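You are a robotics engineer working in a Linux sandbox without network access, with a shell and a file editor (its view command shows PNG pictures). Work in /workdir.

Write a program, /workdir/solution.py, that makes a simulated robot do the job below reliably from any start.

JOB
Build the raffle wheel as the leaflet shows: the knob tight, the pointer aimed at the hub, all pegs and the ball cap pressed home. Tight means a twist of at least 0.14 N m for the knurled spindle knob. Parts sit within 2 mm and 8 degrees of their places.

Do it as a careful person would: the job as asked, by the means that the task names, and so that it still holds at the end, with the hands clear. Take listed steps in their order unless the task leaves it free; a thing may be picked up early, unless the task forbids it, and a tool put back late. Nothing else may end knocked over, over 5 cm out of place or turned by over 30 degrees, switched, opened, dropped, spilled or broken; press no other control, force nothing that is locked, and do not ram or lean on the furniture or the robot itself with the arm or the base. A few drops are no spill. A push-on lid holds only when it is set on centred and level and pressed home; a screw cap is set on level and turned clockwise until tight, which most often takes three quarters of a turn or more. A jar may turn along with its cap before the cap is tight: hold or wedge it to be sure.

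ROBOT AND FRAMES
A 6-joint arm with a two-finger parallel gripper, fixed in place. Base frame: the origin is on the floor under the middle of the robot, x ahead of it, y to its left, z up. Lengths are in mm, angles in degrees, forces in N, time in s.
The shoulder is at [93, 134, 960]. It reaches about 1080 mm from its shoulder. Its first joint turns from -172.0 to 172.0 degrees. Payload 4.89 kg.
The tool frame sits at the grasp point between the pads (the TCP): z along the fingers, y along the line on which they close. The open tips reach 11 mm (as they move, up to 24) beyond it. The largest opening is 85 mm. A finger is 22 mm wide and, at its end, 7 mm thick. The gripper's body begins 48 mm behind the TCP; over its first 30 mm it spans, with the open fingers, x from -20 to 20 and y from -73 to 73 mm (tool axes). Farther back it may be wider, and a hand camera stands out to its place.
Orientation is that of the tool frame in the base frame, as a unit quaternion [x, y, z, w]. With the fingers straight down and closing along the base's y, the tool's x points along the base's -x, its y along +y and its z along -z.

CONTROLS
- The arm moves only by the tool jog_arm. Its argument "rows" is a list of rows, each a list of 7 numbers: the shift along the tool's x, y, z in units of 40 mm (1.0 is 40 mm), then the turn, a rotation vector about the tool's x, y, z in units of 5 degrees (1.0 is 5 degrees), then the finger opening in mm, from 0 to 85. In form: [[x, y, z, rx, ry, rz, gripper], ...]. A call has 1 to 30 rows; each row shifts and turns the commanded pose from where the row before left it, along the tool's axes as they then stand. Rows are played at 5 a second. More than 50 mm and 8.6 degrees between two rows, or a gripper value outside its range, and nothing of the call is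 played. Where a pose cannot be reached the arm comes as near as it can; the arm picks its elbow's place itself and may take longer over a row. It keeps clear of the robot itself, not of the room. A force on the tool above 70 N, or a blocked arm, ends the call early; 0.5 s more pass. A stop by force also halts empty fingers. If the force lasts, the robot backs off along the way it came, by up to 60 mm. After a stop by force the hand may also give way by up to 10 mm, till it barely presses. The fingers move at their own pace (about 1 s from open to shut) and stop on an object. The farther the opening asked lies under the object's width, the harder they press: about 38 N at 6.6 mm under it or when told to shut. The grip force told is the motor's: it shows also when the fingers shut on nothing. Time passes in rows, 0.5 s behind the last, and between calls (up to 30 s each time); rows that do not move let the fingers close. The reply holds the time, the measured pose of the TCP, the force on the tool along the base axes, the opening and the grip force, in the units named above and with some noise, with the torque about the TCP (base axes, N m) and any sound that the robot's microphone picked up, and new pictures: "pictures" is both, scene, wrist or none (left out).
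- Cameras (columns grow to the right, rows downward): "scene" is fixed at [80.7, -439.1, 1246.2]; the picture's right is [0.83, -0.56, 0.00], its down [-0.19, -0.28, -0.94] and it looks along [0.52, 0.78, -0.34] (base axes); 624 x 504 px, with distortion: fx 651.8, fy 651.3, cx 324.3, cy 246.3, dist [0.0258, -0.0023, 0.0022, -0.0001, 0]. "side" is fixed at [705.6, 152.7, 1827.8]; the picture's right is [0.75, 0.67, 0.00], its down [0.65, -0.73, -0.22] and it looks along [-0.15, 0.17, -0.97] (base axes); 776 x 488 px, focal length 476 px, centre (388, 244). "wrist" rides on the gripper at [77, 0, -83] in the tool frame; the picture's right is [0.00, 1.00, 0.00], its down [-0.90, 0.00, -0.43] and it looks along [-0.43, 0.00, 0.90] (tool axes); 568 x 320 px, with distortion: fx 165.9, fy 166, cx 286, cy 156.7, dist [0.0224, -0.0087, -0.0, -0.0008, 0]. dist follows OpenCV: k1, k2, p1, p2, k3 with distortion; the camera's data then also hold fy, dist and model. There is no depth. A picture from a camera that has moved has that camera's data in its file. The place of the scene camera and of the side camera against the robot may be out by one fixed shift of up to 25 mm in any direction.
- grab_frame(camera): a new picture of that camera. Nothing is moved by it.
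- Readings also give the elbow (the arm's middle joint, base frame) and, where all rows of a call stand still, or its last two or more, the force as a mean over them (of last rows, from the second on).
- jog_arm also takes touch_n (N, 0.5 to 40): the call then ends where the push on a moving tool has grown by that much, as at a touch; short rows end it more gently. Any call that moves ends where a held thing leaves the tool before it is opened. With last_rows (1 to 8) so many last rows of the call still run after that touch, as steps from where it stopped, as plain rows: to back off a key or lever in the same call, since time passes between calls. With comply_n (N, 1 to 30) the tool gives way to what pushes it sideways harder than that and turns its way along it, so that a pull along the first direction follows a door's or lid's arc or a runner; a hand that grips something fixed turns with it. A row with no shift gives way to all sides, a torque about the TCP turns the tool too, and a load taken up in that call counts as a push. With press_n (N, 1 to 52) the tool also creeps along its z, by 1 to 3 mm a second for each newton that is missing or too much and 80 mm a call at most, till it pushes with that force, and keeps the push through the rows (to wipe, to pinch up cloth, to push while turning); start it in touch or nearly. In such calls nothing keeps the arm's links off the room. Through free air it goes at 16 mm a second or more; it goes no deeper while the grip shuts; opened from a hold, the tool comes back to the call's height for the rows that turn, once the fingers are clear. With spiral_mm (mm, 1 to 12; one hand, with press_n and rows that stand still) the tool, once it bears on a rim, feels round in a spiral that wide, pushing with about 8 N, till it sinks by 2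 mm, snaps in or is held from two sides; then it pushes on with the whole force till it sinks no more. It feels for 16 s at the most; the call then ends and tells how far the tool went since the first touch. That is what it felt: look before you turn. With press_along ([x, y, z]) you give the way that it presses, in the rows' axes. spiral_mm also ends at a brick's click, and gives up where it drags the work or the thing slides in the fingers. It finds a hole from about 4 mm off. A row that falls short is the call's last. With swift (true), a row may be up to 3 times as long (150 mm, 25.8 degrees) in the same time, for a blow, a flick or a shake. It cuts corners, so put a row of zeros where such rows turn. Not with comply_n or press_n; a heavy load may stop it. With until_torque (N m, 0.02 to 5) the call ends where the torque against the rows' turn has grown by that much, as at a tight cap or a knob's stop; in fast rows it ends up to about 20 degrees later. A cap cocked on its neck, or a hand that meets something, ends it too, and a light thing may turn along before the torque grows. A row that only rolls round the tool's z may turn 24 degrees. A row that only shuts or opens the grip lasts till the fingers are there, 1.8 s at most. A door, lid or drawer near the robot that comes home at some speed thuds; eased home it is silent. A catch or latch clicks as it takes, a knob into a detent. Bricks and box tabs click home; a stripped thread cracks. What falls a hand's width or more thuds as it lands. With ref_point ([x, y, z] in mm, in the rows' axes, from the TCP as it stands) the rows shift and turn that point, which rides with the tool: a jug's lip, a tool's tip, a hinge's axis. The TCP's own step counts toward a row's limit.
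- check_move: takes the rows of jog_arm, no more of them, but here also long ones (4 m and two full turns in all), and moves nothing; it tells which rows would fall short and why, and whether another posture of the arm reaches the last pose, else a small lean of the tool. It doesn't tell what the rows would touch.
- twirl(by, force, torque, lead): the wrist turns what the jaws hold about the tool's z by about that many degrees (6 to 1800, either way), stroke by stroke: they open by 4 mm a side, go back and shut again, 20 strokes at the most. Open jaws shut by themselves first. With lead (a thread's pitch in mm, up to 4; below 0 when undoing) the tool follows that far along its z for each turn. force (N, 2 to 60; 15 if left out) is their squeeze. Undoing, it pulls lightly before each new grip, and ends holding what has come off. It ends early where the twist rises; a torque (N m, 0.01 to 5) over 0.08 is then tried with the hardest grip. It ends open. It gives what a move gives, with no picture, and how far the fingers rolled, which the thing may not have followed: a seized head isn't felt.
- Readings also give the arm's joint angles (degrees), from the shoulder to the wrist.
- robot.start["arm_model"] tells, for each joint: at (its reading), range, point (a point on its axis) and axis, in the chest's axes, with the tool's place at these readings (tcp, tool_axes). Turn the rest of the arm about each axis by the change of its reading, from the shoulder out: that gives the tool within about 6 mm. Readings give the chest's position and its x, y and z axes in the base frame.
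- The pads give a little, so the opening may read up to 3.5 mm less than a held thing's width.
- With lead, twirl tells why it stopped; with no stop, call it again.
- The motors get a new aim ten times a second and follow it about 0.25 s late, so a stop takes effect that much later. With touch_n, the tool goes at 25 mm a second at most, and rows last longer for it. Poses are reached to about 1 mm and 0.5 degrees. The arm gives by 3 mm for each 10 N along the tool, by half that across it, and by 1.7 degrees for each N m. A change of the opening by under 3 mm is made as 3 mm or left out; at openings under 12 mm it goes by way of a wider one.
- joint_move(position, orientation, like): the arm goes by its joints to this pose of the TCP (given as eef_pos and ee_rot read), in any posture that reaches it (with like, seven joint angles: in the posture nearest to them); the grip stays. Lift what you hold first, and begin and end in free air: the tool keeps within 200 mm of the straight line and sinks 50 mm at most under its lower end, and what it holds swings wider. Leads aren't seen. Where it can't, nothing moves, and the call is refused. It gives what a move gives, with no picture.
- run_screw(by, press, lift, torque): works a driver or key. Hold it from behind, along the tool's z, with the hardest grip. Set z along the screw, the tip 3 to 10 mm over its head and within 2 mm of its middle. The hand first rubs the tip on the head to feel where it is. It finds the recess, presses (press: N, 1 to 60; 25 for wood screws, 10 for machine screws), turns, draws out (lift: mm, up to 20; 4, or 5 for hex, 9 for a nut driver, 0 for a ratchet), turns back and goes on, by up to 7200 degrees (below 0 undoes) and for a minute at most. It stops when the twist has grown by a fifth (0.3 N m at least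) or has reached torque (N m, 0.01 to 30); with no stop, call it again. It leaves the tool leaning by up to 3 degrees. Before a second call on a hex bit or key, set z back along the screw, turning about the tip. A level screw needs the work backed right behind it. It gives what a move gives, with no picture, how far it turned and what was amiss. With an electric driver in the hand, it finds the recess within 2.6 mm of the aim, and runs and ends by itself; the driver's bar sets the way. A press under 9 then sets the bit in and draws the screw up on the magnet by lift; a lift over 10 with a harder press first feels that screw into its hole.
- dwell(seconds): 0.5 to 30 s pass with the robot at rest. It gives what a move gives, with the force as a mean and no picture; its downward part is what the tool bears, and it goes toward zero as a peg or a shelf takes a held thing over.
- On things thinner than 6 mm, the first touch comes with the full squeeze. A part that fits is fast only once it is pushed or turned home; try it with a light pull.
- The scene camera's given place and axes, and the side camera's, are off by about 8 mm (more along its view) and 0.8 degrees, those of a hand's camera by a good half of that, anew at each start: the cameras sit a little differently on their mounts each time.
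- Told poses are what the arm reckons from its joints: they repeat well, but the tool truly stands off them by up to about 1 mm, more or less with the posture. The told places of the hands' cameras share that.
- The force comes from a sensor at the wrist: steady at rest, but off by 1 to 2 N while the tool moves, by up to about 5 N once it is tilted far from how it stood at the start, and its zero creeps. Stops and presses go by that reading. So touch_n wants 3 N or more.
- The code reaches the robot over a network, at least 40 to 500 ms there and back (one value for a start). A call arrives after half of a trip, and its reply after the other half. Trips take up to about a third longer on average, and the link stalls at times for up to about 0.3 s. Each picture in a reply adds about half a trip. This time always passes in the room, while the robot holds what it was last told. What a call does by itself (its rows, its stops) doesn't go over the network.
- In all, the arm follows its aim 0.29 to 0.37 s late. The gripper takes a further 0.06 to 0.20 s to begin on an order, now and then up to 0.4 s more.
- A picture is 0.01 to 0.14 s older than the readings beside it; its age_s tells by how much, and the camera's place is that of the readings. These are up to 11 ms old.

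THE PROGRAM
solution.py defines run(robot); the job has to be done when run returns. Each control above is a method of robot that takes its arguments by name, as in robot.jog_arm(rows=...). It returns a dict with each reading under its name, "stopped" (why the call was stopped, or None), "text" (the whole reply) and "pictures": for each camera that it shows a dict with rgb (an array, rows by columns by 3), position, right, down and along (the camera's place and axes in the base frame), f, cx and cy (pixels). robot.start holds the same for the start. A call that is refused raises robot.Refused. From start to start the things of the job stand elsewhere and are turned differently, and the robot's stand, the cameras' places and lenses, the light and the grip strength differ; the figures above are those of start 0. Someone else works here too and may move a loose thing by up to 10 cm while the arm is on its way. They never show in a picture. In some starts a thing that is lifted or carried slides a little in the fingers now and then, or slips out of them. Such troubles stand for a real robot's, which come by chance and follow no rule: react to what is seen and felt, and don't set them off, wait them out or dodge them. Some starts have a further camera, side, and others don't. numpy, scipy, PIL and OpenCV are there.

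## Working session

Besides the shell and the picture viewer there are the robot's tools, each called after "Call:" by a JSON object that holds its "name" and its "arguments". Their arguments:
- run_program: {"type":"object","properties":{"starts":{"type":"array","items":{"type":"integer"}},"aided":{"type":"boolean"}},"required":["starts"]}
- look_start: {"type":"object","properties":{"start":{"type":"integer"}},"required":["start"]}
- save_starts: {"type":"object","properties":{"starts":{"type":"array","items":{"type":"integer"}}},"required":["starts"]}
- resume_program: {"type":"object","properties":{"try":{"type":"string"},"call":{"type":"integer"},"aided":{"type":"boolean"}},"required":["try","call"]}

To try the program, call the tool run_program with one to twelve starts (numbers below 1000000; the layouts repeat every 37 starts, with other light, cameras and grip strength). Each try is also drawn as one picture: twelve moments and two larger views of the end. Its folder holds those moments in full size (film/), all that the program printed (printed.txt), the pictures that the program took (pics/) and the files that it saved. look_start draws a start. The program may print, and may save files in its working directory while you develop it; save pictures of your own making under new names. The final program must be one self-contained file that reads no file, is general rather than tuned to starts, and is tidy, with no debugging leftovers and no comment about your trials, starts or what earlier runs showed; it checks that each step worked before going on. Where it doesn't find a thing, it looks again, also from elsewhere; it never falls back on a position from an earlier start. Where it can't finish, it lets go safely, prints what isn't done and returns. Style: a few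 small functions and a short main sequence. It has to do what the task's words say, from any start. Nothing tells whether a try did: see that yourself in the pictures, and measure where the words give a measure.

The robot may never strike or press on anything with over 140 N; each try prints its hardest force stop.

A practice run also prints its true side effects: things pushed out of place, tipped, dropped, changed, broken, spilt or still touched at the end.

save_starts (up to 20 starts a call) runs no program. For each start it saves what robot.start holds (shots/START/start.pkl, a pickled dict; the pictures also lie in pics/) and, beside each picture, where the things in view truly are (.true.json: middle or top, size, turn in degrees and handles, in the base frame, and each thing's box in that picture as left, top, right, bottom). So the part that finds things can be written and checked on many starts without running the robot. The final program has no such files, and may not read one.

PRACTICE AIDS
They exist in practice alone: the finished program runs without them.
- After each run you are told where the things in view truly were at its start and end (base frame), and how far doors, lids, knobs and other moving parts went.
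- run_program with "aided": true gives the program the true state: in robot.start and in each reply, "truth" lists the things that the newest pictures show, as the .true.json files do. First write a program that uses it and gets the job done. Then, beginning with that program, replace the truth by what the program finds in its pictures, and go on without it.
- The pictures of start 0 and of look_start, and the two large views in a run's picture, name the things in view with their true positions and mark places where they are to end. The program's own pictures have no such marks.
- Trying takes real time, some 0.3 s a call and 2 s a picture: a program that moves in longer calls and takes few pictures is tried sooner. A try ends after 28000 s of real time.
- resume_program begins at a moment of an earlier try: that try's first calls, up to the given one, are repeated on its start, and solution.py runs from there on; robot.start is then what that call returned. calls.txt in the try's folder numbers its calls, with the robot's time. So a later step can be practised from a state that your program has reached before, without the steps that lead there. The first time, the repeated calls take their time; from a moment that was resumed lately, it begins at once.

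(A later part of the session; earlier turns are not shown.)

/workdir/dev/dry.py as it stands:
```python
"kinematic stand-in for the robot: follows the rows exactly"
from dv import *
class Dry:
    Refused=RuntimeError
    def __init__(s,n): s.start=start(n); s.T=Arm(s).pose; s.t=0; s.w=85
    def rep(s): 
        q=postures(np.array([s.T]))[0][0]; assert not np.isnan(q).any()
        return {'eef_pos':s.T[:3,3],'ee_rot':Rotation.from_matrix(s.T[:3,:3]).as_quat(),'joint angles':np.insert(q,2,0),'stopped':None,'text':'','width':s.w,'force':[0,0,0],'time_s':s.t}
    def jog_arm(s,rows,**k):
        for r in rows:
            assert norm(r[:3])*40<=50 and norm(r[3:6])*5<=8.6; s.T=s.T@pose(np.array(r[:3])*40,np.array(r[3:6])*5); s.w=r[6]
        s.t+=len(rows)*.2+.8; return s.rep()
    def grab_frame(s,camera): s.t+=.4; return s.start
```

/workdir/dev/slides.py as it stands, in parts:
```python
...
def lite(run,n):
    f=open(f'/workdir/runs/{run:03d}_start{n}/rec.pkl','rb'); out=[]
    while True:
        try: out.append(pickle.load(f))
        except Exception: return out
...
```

Call:
{"name": "run_program", "arguments": {"starts": [119,122,140,146,251,253,254,255,256,257,258,259], "aided": true}}

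```text
start 119: the program ran to its end; ended at 3392 s after 1628 calls; force stops 0; side effects: none; picture: runs/030_start119/film.png
truly, at the start (base frame, mm): raffle wheel base middle [388.0, 371.0, 790.0], turned 98.0 degrees; brass thrust collar middle [802.0, 397.0, 755.0], turned 153.0 degrees; number wheel middle [82.0, 386.0, 766.0], turned -95.0 degrees; blue fibre washer middle [611.0, 399.0, 752.0], turned -96.0 degrees; green pillar middle [821.0, 474.0, 765.0], turned 155.0 degrees; brass pointer middle [714.0, 347.0, 755.0], turned -19.0 degrees; knurled spindle knob middle [708.0, 258.0, 760.0], turned -132.0 degrees; wheel peg middle [571.0, 469.0, 756.0], turned -105.0 degrees; wheel peg middle [651.0, 367.0, 756.0], turned 85.0 degrees; wheel peg middle [713.0, 459.0, 772.0], turned 0.0 degrees; wheel peg middle [759.0, 459.0, 772.0], turned 0.0 degrees; wheel peg middle [621.0, 505.0, 772.0], turned 0.0 degrees; wheel peg middle [667.0, 505.0, 772.0], turned 0.0 degrees; wheel peg middle [713.0, 505.0, 772.0], turned 0.0 degrees; wheel peg middle [759.0, 505.0, 772.0], turned 0.0 degrees; wheel peg middle [591.0, 552.0, 756.0], turned 157.0 degrees
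truly, at the end (base frame, mm): raffle wheel base middle [388.0, 371.0, 790.0], turned 98.0 degrees; brass thrust collar middle [392.0, 347.0, 776.0], turned -152.0 degrees; number wheel middle [391.0, 347.0, 797.0], turned -138.0 degrees; blue fibre washer middle [391.0, 347.0, 815.0], turned -48.0 degrees; green pillar middle [821.0, 474.0, 765.0], turned 155.0 degrees; brass pointer middle [714.0, 347.0, 755.0], turned -19.0 degrees; knurled spindle knob middle [391.0, 346.0, 829.0], turned -69.0 degrees; wheel peg middle [386.0, 249.0, 801.0], turned -19.0 degrees; wheel peg middle [489.0, 342.0, 801.0], turned 72.0 degrees; wheel peg middle [394.0, 389.0, 809.0], turned 11.0 degrees; wheel peg middle [478.0, 391.0, 802.0], turned -18.0 degrees; wheel peg middle [309.0, 400.0, 801.0], turned 11.0 degrees; wheel peg middle [473.0, 294.0, 801.0], turned -63.0 degrees; wheel peg middle [346.0, 434.0, 801.0], turned -18.0 degrees; wheel peg middle [396.0, 445.0, 802.0], turned 12.0 degrees; wheel peg middle [436.0, 259.0, 801.0], turned -33.0 degrees
Setback: STAGED drop
Setback: there is no free way for the arm
Setback: there is no free way for the arm
Setback: there was no room to grip the peg
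Setback: no peg was found
Setback: there is no free way for the arm
Setback: no peg was found
Setback: no peg was found
Setback: no peg was found
Setback: there is no free way for the arm
Not done: peg, pillar, pointer, cap
cpu 1023

start 122: the program ran to its end; ended at 2806 s after 1446 calls; force stops 0; side effects: none; picture: runs/030_start122/film.png
truly, at the start (base frame, mm): raffle wheel base middle [506.0, 435.0, 790.0], turned -1.0 degrees; brass thrust collar middle [615.0, 242.0, 755.0], turned 4.0 degrees; number wheel middle [163.0, 407.0, 766.0], turned -58.0 degrees; blue fibre washer middle [554.0, 257.0, 752.0], turned -66.0 degrees; green pillar middle [697.0, 408.0, 765.0], turned 15.0 degrees; brass pointer middle [868.0, 389.0, 755.0], turned 122.0 degrees; knurled spindle knob middle [854.0, 246.0, 760.0], turned -61.0 degrees; wheel peg middle [765.0, 374.0, 756.0], turned 174.0 degrees; wheel peg middle [767.0, 459.0, 772.0], turned 0.0 degrees; wheel peg middle [794.0, 300.0, 756.0], turned -2.0 degrees; wheel peg middle [996.0, 386.0, 756.0], turned -34.0 degrees; wheel peg middle [721.0, 505.0, 772.0], turned 0.0 degrees; wheel peg middle [767.0, 505.0, 772.0], turned 0.0 degrees; wheel peg middle [813.0, 505.0, 772.0], turned 0.0 degrees; wheel peg middle [954.0, 485.0, 756.0], turned 42.0 degrees; wheel peg middle [721.0, 551.0, 772.0], turned 0.0 degrees
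truly, at the end (base frame, mm): raffle wheel base middle [506.0, 435.0, 790.0], turned -1.0 degrees; brass thrust collar middle [481.0, 436.0, 776.0], turned 47.0 degrees; number wheel middle [481.0, 436.0, 797.0], turned -92.0 degrees; blue fibre washer middle [481.0, 436.0, 815.0], turned -48.0 degrees; green pillar middle [697.0, 408.0, 765.0], turned 15.0 degrees; brass pointer middle [868.0, 389.0, 755.0], turned 122.0 degrees; knurled spindle knob middle [481.0, 436.0, 829.0], turned 1.0 degrees; wheel peg middle [385.0, 414.0, 802.0], turned 72.0 degrees; wheel peg middle [553.0, 502.0, 801.0], turned -18.0 degrees; wheel peg middle [574.0, 406.0, 801.0], turned -63.0 degrees; wheel peg middle [614.0, 373.0, 787.0], turned -61.0 degrees; wheel peg middle [414.0, 508.0, 801.0], turned -3.0 degrees; wheel peg middle [451.0, 343.0, 801.0], turned -32.0 degrees; wheel peg middle [387.0, 465.0, 801.0], turned 12.0 degrees; wheel peg middle [502.0, 340.0, 801.0], turned -33.0 degrees; wheel peg middle [510.0, 529.0, 801.0], turned -32.0 degrees
Setback: STAGED drop
Setback: no peg was found
Setback: there is no free way for the arm
Setback: no peg was found
Setback: there is no free way for the arm
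Setback: no peg was found
Setback: there was no room to grip the peg
Not done: peg, pillar, pointer, cap
cpu 589

start 140: the program ran to its end; ended at 1929 s after 1122 calls; force stops 0; side effects: none; picture: runs/030_start140/film.png
truly, at the start (base frame, mm): raffle wheel base middle [500.0, 431.0, 790.0], turned -2.0 degrees; brass thrust collar middle [886.0, 309.0, 755.0], turned 172.0 degrees; number wheel middle [148.0, 364.0, 766.0], turned -77.0 degrees; blue fibre washer middle [948.0, 513.0, 752.0], turned -140.0 degrees; green pillar middle [694.0, 264.0, 765.0], turned 160.0 degrees; brass pointer middle [810.0, 363.0, 755.0], turned 16.0 degrees; knurled spindle knob middle [745.0, 279.0, 760.0], turned 92.0 degrees; wheel peg middle [733.0, 350.0, 756.0], turned -180.0 degrees; wheel peg middle [767.0, 459.0, 772.0], turned 0.0 degrees; wheel peg middle [750.0, 398.0, 756.0], turned -45.0 degrees; wheel peg middle [886.0, 367.0, 756.0], turned 163.0 degrees; wheel peg middle [721.0, 505.0, 772.0], turned 0.0 degrees; wheel peg middle [767.0, 505.0, 772.0], turned 0.0 degrees; wheel peg middle [813.0, 505.0, 772.0], turned 0.0 degrees; wheel peg middle [931.0, 497.0, 757.0], turned -77.0 degrees; wheel peg middle [684.0, 537.0, 756.0], turned -88.0 degrees
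truly, at the end (base frame, mm): raffle wheel base middle [500.0, 431.0, 790.0], turned -2.0 degrees; brass thrust collar middle [475.0, 432.0, 776.0], turned 133.0 degrees; number wheel middle [475.0, 432.0, 797.0], turned -91.0 degrees; blue fibre washer middle [475.0, 432.0, 815.0], turned -37.0 degrees; green pillar middle [625.0, 426.0, 786.0], turned 177.0 degrees; brass pointer middle [614.0, 426.0, 806.0], turned -2.0 degrees; knurled spindle knob middle [475.0, 432.0, 829.0], turned 108.0 degrees; wheel peg middle [381.0, 460.0, 801.0], turned 152.0 degrees; wheel peg middle [571.0, 455.0, 801.0], turned 44.0 degrees; wheel peg middle [448.0, 338.0, 801.0], turned -29.0 degrees; wheel peg middle [569.0, 404.0, 801.0], turned -107.0 degrees; wheel peg middle [503.0, 526.0, 801.0], turned 29.0 degrees; wheel peg middle [380.0, 409.0, 801.0], turned -1.0 degrees; wheel peg middle [499.0, 337.0, 801.0], turned 44.0 degrees; wheel peg middle [543.0, 361.0, 801.0], turned -107.0 degrees; wheel peg middle [405.0, 364.0, 801.0], turned -103.0 degrees
Setback: STAGED drop
Setback: no peg was found
Setback: there is no free way for the arm
The raffle wheel is built.
cpu 280

start 146: the program ran to its end; ended at 184 s after 92 calls; force stops 0; side effects: none; picture: runs/030_start146/film.png
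truly, at the start (base frame, mm): raffle wheel base middle [500.0, 440.0, 790.0], turned 0.0 degrees; brass thrust collar middle [939.0, 286.0, 755.0], turned 16.0 degrees; number wheel middle [114.0, 378.0, 766.0], turned 105.0 degrees; blue fibre washer middle [484.0, 257.0, 752.0], turned -71.0 degrees; green pillar middle [620.0, 253.0, 765.0], turned 141.0 degrees; brass pointer middle [848.0, 355.0, 755.0], turned 37.0 degrees; knurled spindle knob middle [797.0, 258.0, 760.0], turned -72.0 degrees; wheel peg middle [721.0, 459.0, 772.0], turned 0.0 degrees; wheel peg middle [784.0, 388.0, 756.0], turned -66.0 degrees; wheel peg middle [848.0, 414.0, 756.0], turned -93.0 degrees; wheel peg middle [962.0, 489.0, 756.0], turned 12.0 degrees; wheel peg middle [691.0, 534.0, 756.0], turned 91.0 degrees; wheel peg middle [767.0, 505.0, 772.0], turned 0.0 degrees; wheel peg middle [813.0, 505.0, 772.0], turned 0.0 degrees; wheel peg middle [976.0, 413.0, 756.0], turned 40.0 degrees; wheel peg middle [721.0, 551.0, 772.0], turned 0.0 degrees
truly, at the end (base frame, mm): raffle wheel base middle [500.0, 440.0, 790.0], turned 0.0 degrees; brass thrust collar middle [939.0, 286.0, 755.0], turned 16.0 degrees; number wheel middle [114.0, 378.0, 766.0], turned 105.0 degrees; blue fibre washer middle [484.0, 257.0, 752.0], turned -71.0 degrees; green pillar middle [620.0, 253.0, 765.0], turned 141.0 degrees; brass pointer middle [848.0, 355.0, 755.0], turned 37.0 degrees; knurled spindle knob middle [797.0, 258.0, 760.0], turned -72.0 degrees; wheel peg middle [721.0, 459.0, 772.0], turned 0.0 degrees; wheel peg middle [784.0, 388.0, 756.0], turned -66.0 degrees; wheel peg middle [848.0, 414.0, 756.0], turned -93.0 degrees; wheel peg middle [962.0, 489.0, 756.0], turned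 12.0 degrees; wheel peg middle [691.0, 534.0, 756.0], turned 91.0 degrees; wheel peg middle [767.0, 505.0, 772.0], turned 0.0 degrees; wheel peg middle [813.0, 505.0, 772.0], turned 0.0 degrees; wheel peg middle [976.0, 413.0, 756.0], turned 40.0 degrees; wheel peg middle [721.0, 551.0, 772.0], turned 0.0 degrees
Traceback (most recent call last):
  File "solution.py", line 1651, in run
    _run(R)
    ~~~~^^^
  File "solution.py", line 1613, in run
    stage(arm, bench, 'cap', 84); stage(arm, bench, 'cap', 180)
    ~~~~~^^^^^^^^^^^^^^^^^^^^^^^
  File "solution.py", line 1592, in stage
    pick_up(arm, bench, part, plan); put_down(arm, bench, plan.goal)
    ~~~~~~~^^^^^^^^^^^^^^^^^^^^^^^^
  File "solution.py", line 1244, in pick_up
    take_hold(arm, bench, part, plan)
    ~~~~~~~~~^^^^^^^^^^^^^^^^^^^^^^^^
  File "solution.py", line 1233, in take_hold
    raise Setback(f"there was no room to grip the {part.kind}")
<run_path>.Setback: there was no room to grip the cap
cpu 36

start 251: the program ran to its end; ended at 1269 s after 751 calls; force stops 0; side effects: none; picture: runs/030_start251/film.png
truly, at the start (base frame, mm): raffle wheel base middle [501.0, 431.0, 790.0], turned -2.0 degrees; brass thrust collar middle [886.0, 308.0, 755.0], turned 172.0 degrees; number wheel middle [148.0, 364.0, 766.0], turned -77.0 degrees; blue fibre washer middle [948.0, 512.0, 752.0], turned -140.0 degrees; green pillar middle [695.0, 263.0, 765.0], turned 160.0 degrees; brass pointer middle [810.0, 363.0, 755.0], turned 16.0 degrees; knurled spindle knob middle [745.0, 278.0, 760.0], turned 92.0 degrees; wheel peg middle [733.0, 349.0, 756.0], turned -180.0 degrees; wheel peg middle [767.0, 459.0, 772.0], turned 0.0 degrees; wheel peg middle [751.0, 398.0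, 756.0], turned -45.0 degrees; wheel peg middle [886.0, 366.0, 756.0], turned 163.0 degrees; wheel peg middle [721.0, 505.0, 772.0], turned 0.0 degrees; wheel peg middle [767.0, 505.0, 772.0], turned 0.0 degrees; wheel peg middle [813.0, 505.0, 772.0], turned 0.0 degrees; wheel peg middle [931.0, 497.0, 757.0], turned -77.0 degrees; wheel peg middle [684.0, 537.0, 756.0], turned -88.0 degrees
truly, at the end (base frame, mm): raffle wheel base middle [500.0, 431.0, 790.0], turned -2.0 degrees; brass thrust collar middle [475.0, 432.0, 776.0], turned -149.0 degrees; number wheel middle [476.0, 432.0, 797.0], turned -95.0 degrees; blue fibre washer middle [475.0, 432.0, 815.0], turned -144.0 degrees; green pillar middle [625.0, 426.0, 786.0], turned 178.0 degrees; brass pointer middle [614.0, 427.0, 806.0], turned -2.0 degrees; knurled spindle knob middle [475.0, 432.0, 829.0], turned 91.0 degrees; wheel peg middle [539.0, 357.0, 801.0], turned -82.0 degrees; wheel peg middle [551.0, 496.0, 801.0], turned 41.0 degrees; wheel peg middle [442.0, 340.0, 801.0], turned -34.0 degrees; wheel peg middle [379.0, 415.0, 801.0], turned -175.0 degrees; wheel peg middle [572.0, 450.0, 801.0], turned 25.0 degrees; wheel peg middle [458.0, 529.0, 801.0], turned 41.0 degrees; wheel peg middle [413.0, 507.0, 801.0], turned 101.0 degrees; wheel peg middle [401.0, 369.0, 801.0], turned -170.0 degrees; wheel peg middle [493.0, 336.0, 801.0], turned -52.0 degrees
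Setback: no peg was found
The raffle wheel is built.
cpu 99

start 253: the program ran to its end; ended at 1266 s after 810 calls; force stops 0; side effects: none; picture: runs/030_start253/film.png
truly, at the start (base frame, mm): raffle wheel base middle [339.0, 337.0, 790.0], turned 177.0 degrees; brass thrust collar middle [576.0, 254.0, 755.0], turned 45.0 degrees; number wheel middle [-73.0, 373.0, 766.0], turned 103.0 degrees; blue fibre washer middle [754.0, 282.0, 752.0], turned -6.0 degrees; green pillar middle [545.0, 330.0, 765.0], turned 72.0 degrees; brass pointer middle [675.0, 390.0, 755.0], turned 166.0 degrees; knurled spindle knob middle [656.0, 283.0, 760.0], turned 5.0 degrees; wheel peg middle [466.0, 520.0, 756.0], turned -99.0 degrees; wheel peg middle [617.0, 459.0, 772.0], turned 0.0 degrees; wheel peg middle [663.0, 459.0, 772.0], turned 0.0 degrees; wheel peg middle [709.0, 459.0, 772.0], turned 0.0 degrees; wheel peg middle [571.0, 505.0, 772.0], turned 0.0 degrees; wheel peg middle [617.0, 505.0, 772.0], turned 0.0 degrees; wheel peg middle [663.0, 505.0, 772.0], turned 0.0 degrees; wheel peg middle [764.0, 411.0, 756.0], turned 20.0 degrees; wheel peg middle [571.0, 551.0, 772.0], turned 0.0 degrees
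truly, at the end (base frame, mm): raffle wheel base middle [338.0, 336.0, 790.0], turned 177.0 degrees; brass thrust collar middle [363.0, 335.0, 776.0], turned 86.0 degrees; number wheel middle [363.0, 335.0, 797.0], turned -3.0 degrees; blue fibre washer middle [363.0, 335.0, 815.0], turned -3.0 degrees; green pillar middle [213.0, 342.0, 786.0], turned 87.0 degrees; brass pointer middle [225.0, 341.0, 806.0], turned 177.0 degrees; knurled spindle knob middle [363.0, 335.0, 829.0], turned 35.0 degrees; wheel peg middle [384.0, 239.0, 801.0], turned -64.0 degrees; wheel peg middle [459.0, 356.0, 801.0], turned -18.0 degrees; wheel peg middle [456.0, 305.0, 801.0], turned -34.0 degrees; wheel peg middle [333.0, 242.0, 801.0], turned -63.0 degrees; wheel peg middle [429.0, 262.0, 801.0], turned -34.0 degrees; wheel peg middle [343.0, 431.0, 801.0], turned 26.0 degrees; wheel peg middle [436.0, 401.0, 801.0], turned -33.0 degrees; wheel peg middle [290.0, 270.0, 801.0], turned 117.0 degrees; wheel peg middle [298.0, 408.0, 801.0], turned -17.0 degrees
Setback: the base was not found
Setback: the pillar is not where it was
The raffle wheel is built.
cpu 102

start 254: the program ran to its end; ended at 1593 s after 996 calls; force stops 0; side effects: none; picture: runs/030_start254/film.png
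truly, at the start (base frame, mm): raffle wheel base middle [700.0, -134.0, 790.0], turned -135.0 degrees; brass thrust collar middle [531.0, -19.0, 755.0], turned -54.0 degrees; number wheel middle [927.0, 151.0, 766.0], turned -148.0 degrees; blue fibre washer middle [462.0, -80.0, 752.0], turned -138.0 degrees; green pillar middle [446.0, -526.0, 765.0], turned -138.0 degrees; brass pointer middle [486.0, -225.0, 755.0], turned 84.0 degrees; knurled spindle knob middle [356.0, -285.0, 760.0], turned 110.0 degrees; wheel peg middle [565.0, -274.0, 756.0], turned 51.0 degrees; wheel peg middle [525.0, -337.0, 772.0], turned -135.0 degrees; wheel peg middle [385.0, -324.0, 756.0], turned 70.0 degrees; wheel peg middle [380.0, -392.0, 756.0], turned 157.0 degrees; wheel peg middle [593.0, -292.0, 756.0], turned 105.0 degrees; wheel peg middle [557.0, -369.0, 772.0], turned -135.0 degrees; wheel peg middle [525.0, -402.0, 772.0], turned -135.0 degrees; wheel peg middle [492.0, -434.0, 772.0], turned -135.0 degrees; wheel peg middle [622.0, -369.0, 772.0], turned -135.0 degrees
truly, at the end (base frame, mm): raffle wheel base middle [700.0, -135.0, 790.0], turned -135.0 degrees; brass thrust collar middle [717.0, -117.0, 776.0], turned -20.0 degrees; number wheel middle [718.0, -117.0, 797.0], turned 163.0 degrees; blue fibre washer middle [718.0, -117.0, 815.0], turned -167.0 degrees; green pillar middle [611.0, -223.0, 786.0], turned -45.0 degrees; brass pointer middle [619.0, -215.0, 806.0], turned -135.0 degrees; knurled spindle knob middle [718.0, -117.0, 829.0], turned 160.0 degrees; wheel peg middle [631.0, -164.0, 801.0], turned -16.0 degrees; wheel peg middle [666.0, -201.0, 801.0], turned -137.0 degrees; wheel peg middle [671.0, -31.0, 801.0], turned 115.0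 degrees; wheel peg middle [801.0, -169.0, 801.0], turned -121.0 degrees; wheel peg middle [764.0, -203.0, 801.0], turned -135.0 degrees; wheel peg middle [715.0, -215.0, 801.0], turned -137.0 degrees; wheel peg middle [720.0, -19.0, 801.0], turned -106.0 degrees; wheel peg middle [815.0, -120.0, 801.0], turned -107.0 degrees; wheel peg middle [634.0, -66.0, 801.0], turned -137.0 degrees
Setback: the peg is not where it was
Setback: the peg did not go home
The raffle wheel is built.
cpu 141

start 255: the program ran to its end; ended at 1119 s after 770 calls; force stops 0; side effects: none; picture: runs/030_start255/film.png
truly, at the start (base frame, mm): raffle wheel base middle [621.0, -139.0, 790.0], turned 179.0 degrees; brass thrust collar middle [544.0, -402.0, 755.0], turned -150.0 degrees; number wheel middle [643.0, 178.0, 766.0], turned -109.0 degrees; blue fibre washer middle [654.0, -561.0, 752.0], turned -100.0 degrees; green pillar middle [486.0, -479.0, 765.0], turned -34.0 degrees; brass pointer middle [625.0, -384.0, 755.0], turned -113.0 degrees; knurled spindle knob middle [584.0, -319.0, 760.0], turned 70.0 degrees; wheel peg middle [709.0, -321.0, 772.0], turned -90.0 degrees; wheel peg middle [709.0, -367.0, 772.0], turned -90.0 degrees; wheel peg middle [709.0, -413.0, 772.0], turned -90.0 degrees; wheel peg middle [644.0, -481.0, 756.0], turned -108.0 degrees; wheel peg middle [755.0, -321.0, 772.0], turned -90.0 degrees; wheel peg middle [755.0, -367.0, 772.0], turned -90.0 degrees; wheel peg middle [755.0, -413.0, 772.0], turned -90.0 degrees; wheel peg middle [732.0, -594.0, 756.0], turned 64.0 degrees; wheel peg middle [801.0, -321.0, 772.0], turned -90.0 degrees
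truly, at the end (base frame, mm): raffle wheel base middle [621.0, -139.0, 790.0], turned 179.0 degrees; brass thrust collar middle [645.0, -139.0, 776.0], turned -113.0 degrees; number wheel middle [646.0, -139.0, 797.0], turned -118.0 degrees; blue fibre washer middle [646.0, -139.0, 815.0], turned -104.0 degrees; green pillar middle [495.0, -136.0, 786.0], turned -1.0 degrees; brass pointer middle [507.0, -136.0, 806.0], turned 178.0 degrees; knurled spindle knob middle [646.0, -139.0, 829.0], turned 95.0 degrees; wheel peg middle [674.0, -233.0, 801.0], turned -73.0 degrees; wheel peg middle [741.0, -162.0, 801.0], turned -73.0 degrees; wheel peg middle [574.0, -72.0, 801.0], turned -74.0 degrees; wheel peg middle [623.0, -235.0, 801.0], turned -104.0 degrees; wheel peg middle [717.0, -206.0, 801.0], turned -89.0 degrees; wheel peg middle [739.0, -111.0, 801.0], turned -87.0 degrees; wheel peg middle [550.0, -117.0, 801.0], turned -89.0 degrees; wheel peg middle [552.0, -168.0, 801.0], turned 106.0 degrees; wheel peg middle [617.0, -46.0, 801.0], turned -61.0 degrees
The raffle wheel is built.
cpu 71

start 256: the program ran to its end; ended at 1178 s after 747 calls; force stops 0; side effects: none; picture: runs/030_start256/film.png
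truly, at the start (base frame, mm): raffle wheel base middle [400.0, 490.0, 790.0], turned 0.0 degrees; brass thrust collar middle [851.0, 323.0, 755.0], turned -125.0 degrees; number wheel middle [42.0, 456.0, 766.0], turned 33.0 degrees; blue fibre washer middle [840.0, 465.0, 752.0], turned 135.0 degrees; green pillar middle [342.0, 322.0, 765.0], turned 51.0 degrees; brass pointer middle [633.0, 331.0, 755.0], turned 90.0 degrees; knurled spindle knob middle [753.0, 366.0, 760.0], turned -176.0 degrees; wheel peg middle [621.0, 509.0, 772.0], turned 0.0 degrees; wheel peg middle [668.0, 421.0, 756.0], turned -35.0 degrees; wheel peg middle [741.0, 432.0, 756.0], turned 143.0 degrees; wheel peg middle [762.0, 467.0, 756.0], turned 7.0 degrees; wheel peg middle [621.0, 555.0, 772.0], turned 0.0 degrees; wheel peg middle [667.0, 555.0, 772.0], turned 0.0 degrees; wheel peg middle [713.0, 555.0, 772.0], turned 0.0 degrees; wheel peg middle [818.0, 529.0, 756.0], turned -89.0 degrees; wheel peg middle [621.0, 601.0, 772.0], turned 0.0 degrees
truly, at the end (base frame, mm): raffle wheel base middle [400.0, 490.0, 790.0], turned 0.0 degrees; brass thrust collar middle [375.0, 490.0, 776.0], turned -71.0 degrees; number wheel middle [375.0, 490.0, 797.0], turned 30.0 degrees; blue fibre washer middle [375.0, 490.0, 815.0], turned -164.0 degrees; green pillar middle [525.0, 490.0, 786.0], turned 91.0 degrees; brass pointer middle [513.0, 490.0, 806.0], turned 0.0 degrees; knurled spindle knob middle [375.0, 490.0, 829.0], turned -162.0 degrees; wheel peg middle [470.0, 465.0, 801.0], turned -35.0 degrees; wheel peg middle [401.0, 585.0, 801.0], turned -18.0 degrees; wheel peg middle [350.0, 585.0, 801.0], turned 161.0 degrees; wheel peg middle [350.0, 395.0, 801.0], turned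 -60.0 degrees; wheel peg middle [281.0, 465.0, 801.0], turned 45.0 degrees; wheel peg middle [445.0, 421.0, 801.0], turned 16.0 degrees; wheel peg middle [306.0, 559.0, 801.0], turned 45.0 degrees; wheel peg middle [401.0, 395.0, 802.0], turned 45.0 degrees; wheel peg middle [306.0, 421.0, 801.0], turned 29.0 degrees
The raffle wheel is built.
cpu 71

start 257: the program ran to its end; ended at 1667 s after 1021 calls; force stops 0; side effects: none; picture: runs/030_start257/film.png
truly, at the start (base frame, mm): raffle wheel base middle [500.0, 440.0, 790.0], turned 0.0 degrees; brass thrust collar middle [939.0, 285.0, 755.0], turned 16.0 degrees; number wheel middle [114.0, 378.0, 766.0], turned 105.0 degrees; blue fibre washer middle [484.0, 257.0, 752.0], turned -71.0 degrees; green pillar middle [620.0, 253.0, 765.0], turned 141.0 degrees; brass pointer middle [848.0, 355.0, 755.0], turned 37.0 degrees; knurled spindle knob middle [797.0, 257.0, 760.0], turned -72.0 degrees; wheel peg middle [721.0, 459.0, 772.0], turned 0.0 degrees; wheel peg middle [784.0, 388.0, 756.0], turned -66.0 degrees; wheel peg middle [848.0, 414.0, 756.0], turned -93.0 degrees; wheel peg middle [962.0, 489.0, 756.0], turned 12.0 degrees; wheel peg middle [691.0, 533.0, 756.0], turned 91.0 degrees; wheel peg middle [767.0, 505.0, 772.0], turned 0.0 degrees; wheel peg middle [813.0, 505.0, 772.0], turned 0.0 degrees; wheel peg middle [977.0, 413.0, 756.0], turned 40.0 degrees; wheel peg middle [721.0, 551.0, 772.0], turned 0.0 degrees
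truly, at the end (base frame, mm): raffle wheel base middle [500.0, 439.0, 790.0], turned 0.0 degrees; brass thrust collar middle [476.0, 439.0, 776.0], turned 13.0 degrees; number wheel middle [475.0, 439.0, 797.0], turned 92.0 degrees; blue fibre washer middle [475.0, 439.0, 815.0], turned -44.0 degrees; green pillar middle [625.0, 439.0, 786.0], turned 90.0 degrees; brass pointer middle [614.0, 439.0, 806.0], turned 0.0 degrees; knurled spindle knob middle [475.0, 439.0, 829.0], turned 4.0 degrees; wheel peg middle [409.0, 368.0, 801.0], turned 47.0 degrees; wheel peg middle [497.0, 535.0, 801.0], turned -2.0 degrees; wheel peg middle [571.0, 418.0, 800.0], turned -103.0 degrees; wheel peg middle [547.0, 373.0, 800.0], turned -31.0 degrees; wheel peg middle [380.0, 461.0, 801.0], turned 108.0 degrees; wheel peg middle [404.0, 506.0, 801.0], turned 63.0 degrees; wheel peg middle [542.0, 511.0, 801.0], turned 32.0 degrees; wheel peg middle [454.0, 344.0, 801.0], turned -29.0 degrees; wheel peg middle [569.0, 468.0, 801.0], turned 18.0 degrees
Setback: the pillar did not go home
The raffle wheel is built.
cpu 108

start 258: the program ran to its end; ended at 2042 s after 1232 calls; force stops 0; side effects: none; picture: runs/030_start258/film.png
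truly, at the start (base frame, mm): raffle wheel base middle [359.0, 389.0, 790.0], turned -164.0 degrees; brass thrust collar middle [690.0, 272.0, 755.0], turned 68.0 degrees; number wheel middle [14.0, 426.0, 766.0], turned -172.0 degrees; blue fibre washer middle [715.0, 392.0, 752.0], turned -26.0 degrees; green pillar middle [878.0, 384.0, 765.0], turned -49.0 degrees; brass pointer middle [635.0, 358.0, 755.0], turned -28.0 degrees; knurled spindle knob middle [751.0, 255.0, 760.0], turned 87.0 degrees; wheel peg middle [626.0, 457.0, 772.0], turned 0.0 degrees; wheel peg middle [672.0, 457.0, 772.0], turned 0.0 degrees; wheel peg middle [718.0, 457.0, 772.0], turned 0.0 degrees; wheel peg middle [706.0, 331.0, 756.0], turned 155.0 degrees; wheel peg middle [578.0, 509.0, 756.0], turned 98.0 degrees; wheel peg middle [673.0, 503.0, 772.0], turned 0.0 degrees; wheel peg middle [719.0, 503.0, 772.0], turned 0.0 degrees; wheel peg middle [873.0, 500.0, 756.0], turned -11.0 degrees; wheel peg middle [627.0, 549.0, 772.0], turned 0.0 degrees
truly, at the end (base frame, mm): raffle wheel base middle [358.0, 389.0, 790.0], turned -164.0 degrees; brass thrust collar middle [382.0, 396.0, 776.0], turned 66.0 degrees; number wheel middle [382.0, 396.0, 797.0], turned 107.0 degrees; blue fibre washer middle [382.0, 396.0, 815.0], turned -13.0 degrees; green pillar middle [238.0, 353.0, 786.0], turned -164.0 degrees; brass pointer middle [250.0, 357.0, 806.0], turned -163.0 degrees; knurled spindle knob middle [382.0, 396.0, 829.0], turned 105.0 degrees; wheel peg middle [386.0, 299.0, 802.0], turned 46.0 degrees; wheel peg middle [285.0, 393.0, 802.0], turned 77.0 degrees; wheel peg middle [466.0, 448.0, 801.0], turned -12.0 degrees; wheel peg middle [296.0, 442.0, 801.0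], turned 168.0 degrees; wheel peg middle [434.0, 313.0, 801.0], turned 24.0 degrees; wheel peg middle [299.0, 344.0, 801.0], turned 46.0 degrees; wheel peg middle [330.0, 479.0, 801.0], turned 92.0 degrees; wheel peg middle [336.0, 310.0, 801.0], turned 120.0 degrees; wheel peg middle [379.0, 494.0, 801.0], turned 18.0 degrees
Setback: the pictures of the wheel do not agree
Setback: no washer was found
Setback: the peg is not where it was
Setback: the fingers met something on their way to the peg
Setback: no peg was found
The raffle wheel is built.
cpu 299

start 259: the program ran to its end; ended at 1955 s after 1004 calls; force stops 0; side effects: none; picture: runs/030_start259/film.png
truly, at the start (base frame, mm): raffle wheel base middle [429.0, 404.0, 790.0], turned -6.0 degrees; brass thrust collar middle [838.0, 332.0, 755.0], turned 17.0 degrees; number wheel middle [89.0, 437.0, 766.0], turned 177.0 degrees; blue fibre washer middle [960.0, 376.0, 752.0], turned 106.0 degrees; green pillar middle [642.0, 309.0, 765.0], turned -67.0 degrees; brass pointer middle [719.0, 363.0, 755.0], turned -122.0 degrees; knurled spindle knob middle [799.0, 270.0, 760.0], turned 173.0 degrees; wheel peg middle [670.0, 419.0, 756.0], turned 161.0 degrees; wheel peg middle [741.0, 301.0, 756.0], turned 95.0 degrees; wheel peg middle [763.0, 459.0, 772.0], turned 0.0 degrees; wheel peg middle [924.0, 449.0, 756.0], turned -37.0 degrees; wheel peg middle [671.0, 505.0, 772.0], turned 0.0 degrees; wheel peg middle [717.0, 505.0, 772.0], turned 0.0 degrees; wheel peg middle [763.0, 505.0, 772.0], turned 0.0 degrees; wheel peg middle [852.0, 444.0, 756.0], turned -84.0 degrees; wheel peg middle [636.0, 540.0, 756.0], turned -136.0 degrees
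truly, at the end (base frame, mm): raffle wheel base middle [429.0, 404.0, 790.0], turned -6.0 degrees; brass thrust collar middle [404.0, 406.0, 776.0], turned 54.0 degrees; number wheel middle [404.0, 407.0, 797.0], turned 143.0 degrees; blue fibre washer middle [404.0, 406.0, 815.0], turned -97.0 degrees; green pillar middle [642.0, 309.0, 765.0], turned -67.0 degrees; brass pointer middle [719.0, 363.0, 755.0], turned -122.0 degrees; knurled spindle knob middle [404.0, 406.0, 829.0], turned 177.0 degrees; wheel peg middle [481.0, 467.0, 801.0], turned 143.0 degrees; wheel peg middle [495.0, 371.0, 801.0], turned 84.0 degrees; wheel peg middle [368.0, 316.0, 801.0], turned -51.0 degrees; wheel peg middle [501.0, 421.0, 801.0], turned -8.0 degrees; wheel peg middle [440.0, 498.0, 801.0], turned -6.0 degrees; wheel peg middle [313.0, 442.0, 801.0], turned -20.0 degrees; wheel peg middle [343.0, 483.0, 801.0], turned -21.0 degrees; wheel peg middle [327.0, 346.0, 801.0], turned 144.0 degrees; wheel peg middle [647.0, 556.0, 756.0], turned -4.0 degrees
Setback: there was no room to grip the peg
Setback: there was no room to grip the peg
Setback: there was no room to grip the peg
Setback: there was no room to grip the peg
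Setback: there was no room to grip the peg
Setback: there was no room to grip the peg
Not done: peg, pillar, pointer, cap
cpu 285
```

```bash
cd /workdir && cp -r src dev/src_030; grep -n "nudge\|SETBACK\|cost inf" runs/030_start259/dbg.txt | cut -c1-200 | tail -24; cat dev/map.py | head -20; cat > /tmp/t.py <<'EOF'
import sys; sys.path.insert(0,'/workdir/dev')
from slides import *
L=lite(30,259); last=None
for i,e in enumerate(L):
    s=[(t['centre'],t['yaw']) for t in e[2].get('truth') or [] if t['name']=='wheel peg' and norm(np.array(t['centre'])-(640,545,756))<45 and t['centre'][2]<760]
    if s and s!=last: print(i,s); last=s
    if 'nudge' in e[3] and 'travel' not in e[3]: print('   ',i,e[3][-3:],e[2]['eef_pos'],e[2]['force'],(e[2]['stopped'] or '')[:20])
EOF
python /tmp/t.py
```

```text
361:[578 1112] peg [635.41 540.28 757.11] True cost inf
384:[607 1160] peg [635.41 540.28 757.11] True cost inf
407:[636 1207] peg [635.41 540.28 757.11] True cost inf
432:[667 1256] peg [635.41 540.28 757.11] True cost inf
456:[697 1303] peg [635.41 540.28 757.11] True cost inf
479:[726 1350] peg [635.41 540.28 757.11] True cost inf
502:[755 1395] peg [635.41 540.28 757.11] True cost inf
504:[755 1395]  nudge (array([629.41, 509.98, 778.11]), array([629.41, 554.98, 778.11]), array([-1.,  0., -0.]))
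505:[759 1414] SETBACK there was no room to grip the peg
520:[811 1514] peg [646.69 551.65 757.11] True cost inf
522:[811 1514]  nudge (array([628.44, 518.83, 780.33]), array([628.44, 563.83, 780.33]), array([ 0.87, -0.  ,  0.5 ]))
523:[816 1540] SETBACK there was no room to grip the peg
536:[856 1601] peg [646.31 555.   757.11] True cost inf
538:[856 1601]  nudge (array([628.06, 522.46, 780.33]), array([628.06, 567.46, 780.33]), array([ 0.87, -0.  ,  0.5 ]))
539:[861 1642] SETBACK there was no room to grip the peg
552:[901 1701] peg [646.21 554.68 757.11] True cost inf
554:[901 1701]  nudge (array([627.96, 522.11, 780.33]), array([627.96, 567.11, 780.33]), array([ 0.87, -0.  ,  0.5 ]))
555:[906 1741] SETBACK there was no room to grip the peg
568:[946 1803] peg [646.38 554.4  757.11] True cost inf
570:[946 1803]  nudge (array([628.13, 521.76, 780.33]), array([628.13, 566.76, 780.33]), array([ 0.87, -0.  ,  0.5 ]))
571:[951 1845] SETBACK there was no room to grip the peg
585:[997 1930] peg [646.99 553.66 757.11] True cost inf
587:[997 1930]  nudge (array([628.74, 520.94, 780.33]), array([628.74, 565.94, 780.33]), array([ 0.87, -0.  ,  0.5 ]))
588:[1001 1950] SETBACK there was no room to grip the peg
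"map.py run:start[:k] ... : plan view of recorded benches round the lying pegs"
import sys; sys.path.insert(0,'/workdir/dev')
from dryjob import *
def draw(b,k=1.6,size=560):
    P=[p for p in b.all('peg') if p.lying] or b.all('rack'); c=np.mean([p.middle for p in P]+[b.one('rack').middle],0); im=np.full((size,size,3),255,np.uint8)
    px=lambda p:np.round(((p-c)[...,:2]*(1,-1))*k+size/2).astype(np.int32)
    for s in b.leaflet[:1]: cv2.polylines(im,[cv2.convexHull(px(s))],True,(0,160,0))
    for t in b.things:
        for s in t.solids: cv2.polylines(im,[cv2.convexHull(px(s))],True,(0,0,200) if t.lying else (0,0,0))
        if t.kind!='peg': cv2.putText(im,t.kind,tuple(px(t.middle).tolist()),0,.4,(200,0,0))
    cv2.line(im,(size//2,size//2),tuple(px(c+40*unit(SHOULDER-c)).tolist()),(0,200,200),2)
    return im
if __name__=='__main__':
    mont([draw(bench(*[int(x) for x in a.split(':')])) for a in sys.argv[1:]],3,'/tmp/a.png',1)
0 [([636.0, 540.0, 756.0], -136.0)]
    757 ['glide', 'follow', 'play'] [629.2, 509.8, 776.7] [0.1, 0.2, 0.3] 
758 [([647.0, 552.0, 756.0], 4.0)]
    758 ['glide', 'follow', 'play'] [629.2, 555.9, 776.2] [0.1, -0.4, 0.1] 
    759 ['shift', 'follow', 'play'] [629.2, 555.8, 816.2] [0.0, 0.0, -0.3] 
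    814 ['glide', 'follow', 'play'] [628.2, 519.1, 778.9] [-0.8, -0.9, -0.3] 
815 [([647.0, 553.0, 756.0], 5.0)]
    815 ['glide', 'follow', 'play'] [628.2, 562.5, 779.3] [-1.2, -1.3, -0.2] 
816 [([647.0, 553.0, 756.0], 1.0)]
    816 ['shift', 'follow', 'play'] [628.2, 562.3, 818.9] [-0.9, -0.9, -0.7] 
    859 ['glide', 'follow', 'play'] [628.6, 522.8, 779.6] [-1.0, -0.9, 0.2] 
860 [([647.0, 554.0, 756.0], 1.0)]
    860 ['glide', 'follow', 'play'] [627.7, 565.9, 779.3] [-0.9, -1.1, -0.5] 
    861 ['shift', 'follow', 'play'] [628.0, 566.4, 819.4] [-1.0, -0.3, -0.5] 
    904 ['glide', 'follow', 'play'] [628.1, 522.4, 779.4] [-0.6, -0.7, 0.4] 
    905 ['glide', 'follow', 'play'] [627.8, 568.6, 779.2] [-0.9, -1.2, -0.2] 
    906 ['shift', 'follow', 'play'] [628.0, 568.4, 818.9] [-0.7, -0.8, -1.0] 
    949 ['glide', 'follow', 'play'] [628.1, 521.7, 778.9] [-1.0, -0.3, -0.2] 
    950 ['glide', 'follow', 'play'] [627.9, 568.0, 779.1] [-0.8, -1.0, -0.6] 
    951 ['shift', 'follow', 'play'] [628.0, 567.9, 818.7] [-1.0, -1.0, -0.9] 
    999 ['glide', 'follow', 'play'] [628.9, 521.7, 779.7] [-0.8, -0.7, -0.1] 
1000 [([647.0, 556.0, 756.0], 1.0)]
    1000 ['glide', 'follow', 'play'] [629.4, 565.3, 779.4] [-1.3, -1.2, 0.1] 
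1001 [([647.0, 556.0, 756.0], -4.0)]
    1001 ['shift', 'follow', 'play'] [629.3, 565.1, 819.0] [-0.6, -0.7, -0.6] 
```

View /workdir/runs/030_start259/film.png

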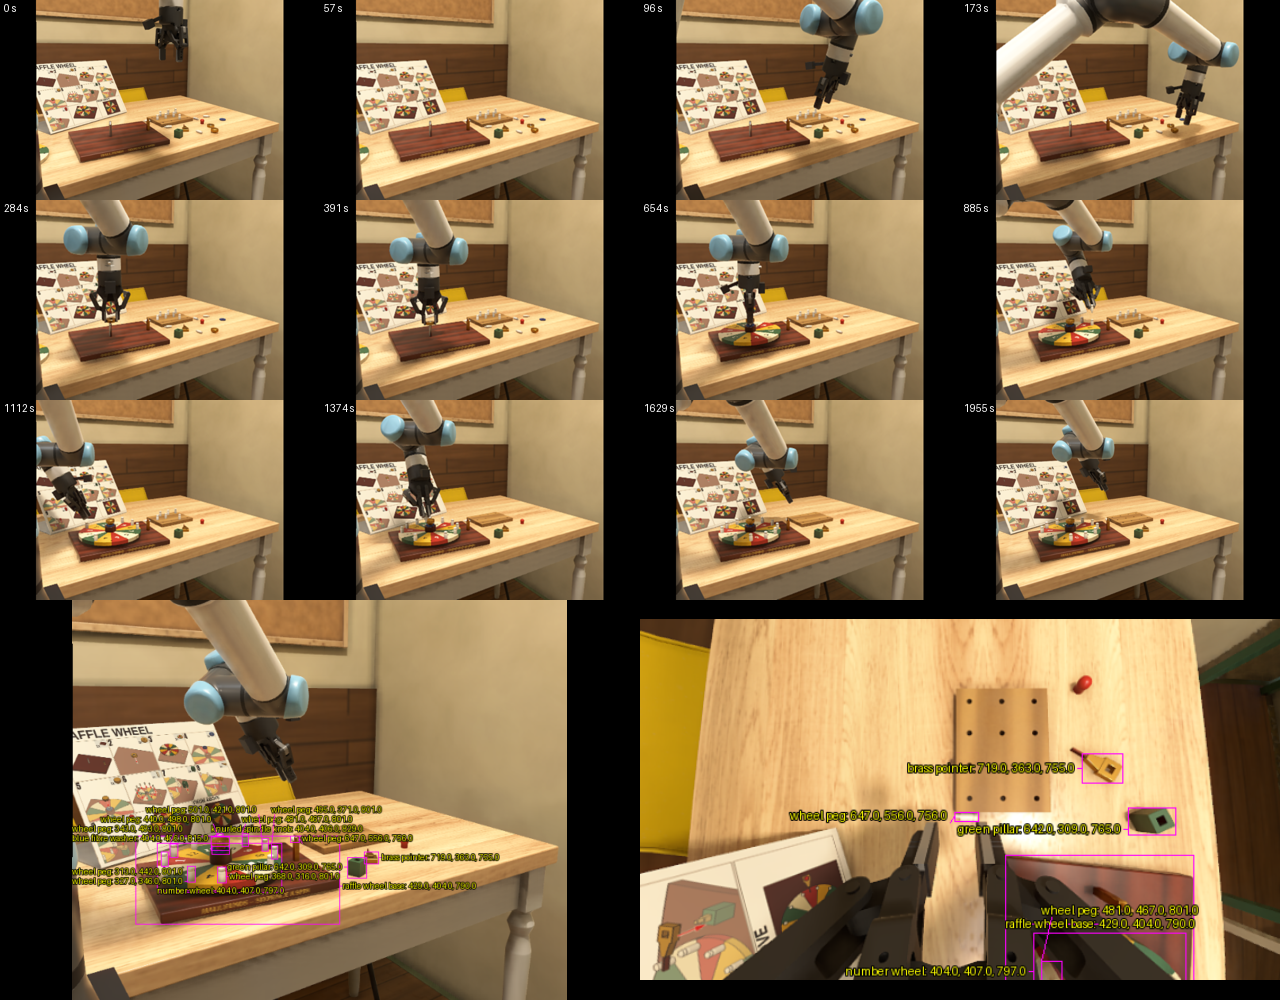

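```bash
cd /workdir; cat dev/dryjob.py; grep -c "nudge" runs/02[0134]*/dbg.txt runs/030*/dbg.txt | grep -v ":0"; python dev/map.py 30:259 24:229 24:230 24:252 30:254 30:257 && echo ok
```

```text
"plans the whole job on recorded benches, with vision and contact stubbed"
import sys,time; sys.path.insert(0,'/workdir/dev')
from dry import *
def stub():
    def look(arm):
        p=dict(arm.robot.start['pictures']['wrist']); M=arm.pose@inv(Arm(arm.robot).pose)
        for k in ('right','down','along'): p[k]=M[:3,:3]@p[k]
        p['position']=carry(M,p['position']); arm.robot.t+=.4; return View(p,arm)
    Arm.look=look; sol.refresh=lambda *a:None; sol.holding=lambda arm:arm.held is not None; sol.tighten=sol.confirm=lambda *a:None
    sol.fit=lambda views,thing,*a,**k:thing
    sol.press_home=lambda *a:None; sol.sinks_in=sol.slides_on=lambda arm,tool,kind:arm.follow([tool],2.5); sol.find_pin=lambda *a:None
    pu=sol.pick_up
    def pick(arm,bench,part,grip):
        t=part.pose@grip.grip; log.append(f"{part.kind[:3]}{'L' if part.lying else ''}{-np.degrees(np.arcsin(t[2,0])):.0f}"); pu(arm,bench,part,grip)
    sol.pick_up=pick
    sol.dbg=lambda *a: log.append(f"{'S' if a[0]==' stopover' else ''}({a[-1]:.0f})") if a[0]==' stopover' or a[0] in GRIPS else None
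log=[]
def job(n,b):
    r=Dry(n%37); arm=Arm(r); log.clear(); t0=time.time()
    try:
        for _ in range(40):
            if b.steps_left(): advance(arm,b,b.steps_left()[0])
    except Setback as e: log.append(f'SETBACK {e}')
    print(n,f't={r.t:.0f} cpu={time.time()-t0:.0f}',' '.join(log).replace(') ',')'),flush=True)
def bench(run,n,k=''):
    E,z,leaf,T=pickle.load(open(f'/workdir/runs/{run:03d}_start{n}/bench{k}.pkl','rb')); b=Bench(); b.table=z; b.leaflet=leaf
    b.things=[Thing(*t) for t in T]
    for t in b.things: t.on=t.on and b.one(t.on)
    return b
if __name__=='__main__':
    stub()
    if len(sys.argv)==1:
        for n,b in pickle.load(open('/tmp/b.pkl','rb')).items(): job(n,b)
    for a in sys.argv[1:]:
        for d in sorted(glob.glob(f'/workdir/runs/{a}/bench.pkl')):
            run,n=d.split('/')[-2].split('_start'); job(int(n),bench(int(run),int(n)))
runs/020_start140/dbg.txt:2
runs/020_start177/dbg.txt:7
runs/020_start180/dbg.txt:3
runs/021_start124/dbg.txt:1
runs/023_start202/dbg.txt:1
runs/023_start206/dbg.txt:1
runs/023_start210/dbg.txt:2
runs/023_start212/dbg.txt:1
runs/024_start229/dbg.txt:1
runs/024_start230/dbg.txt:1
runs/024_start252/dbg.txt:1
runs/030_start119/dbg.txt:1
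runs/030_start122/dbg.txt:1
runs/030_start259/dbg.txt:6
ok
```

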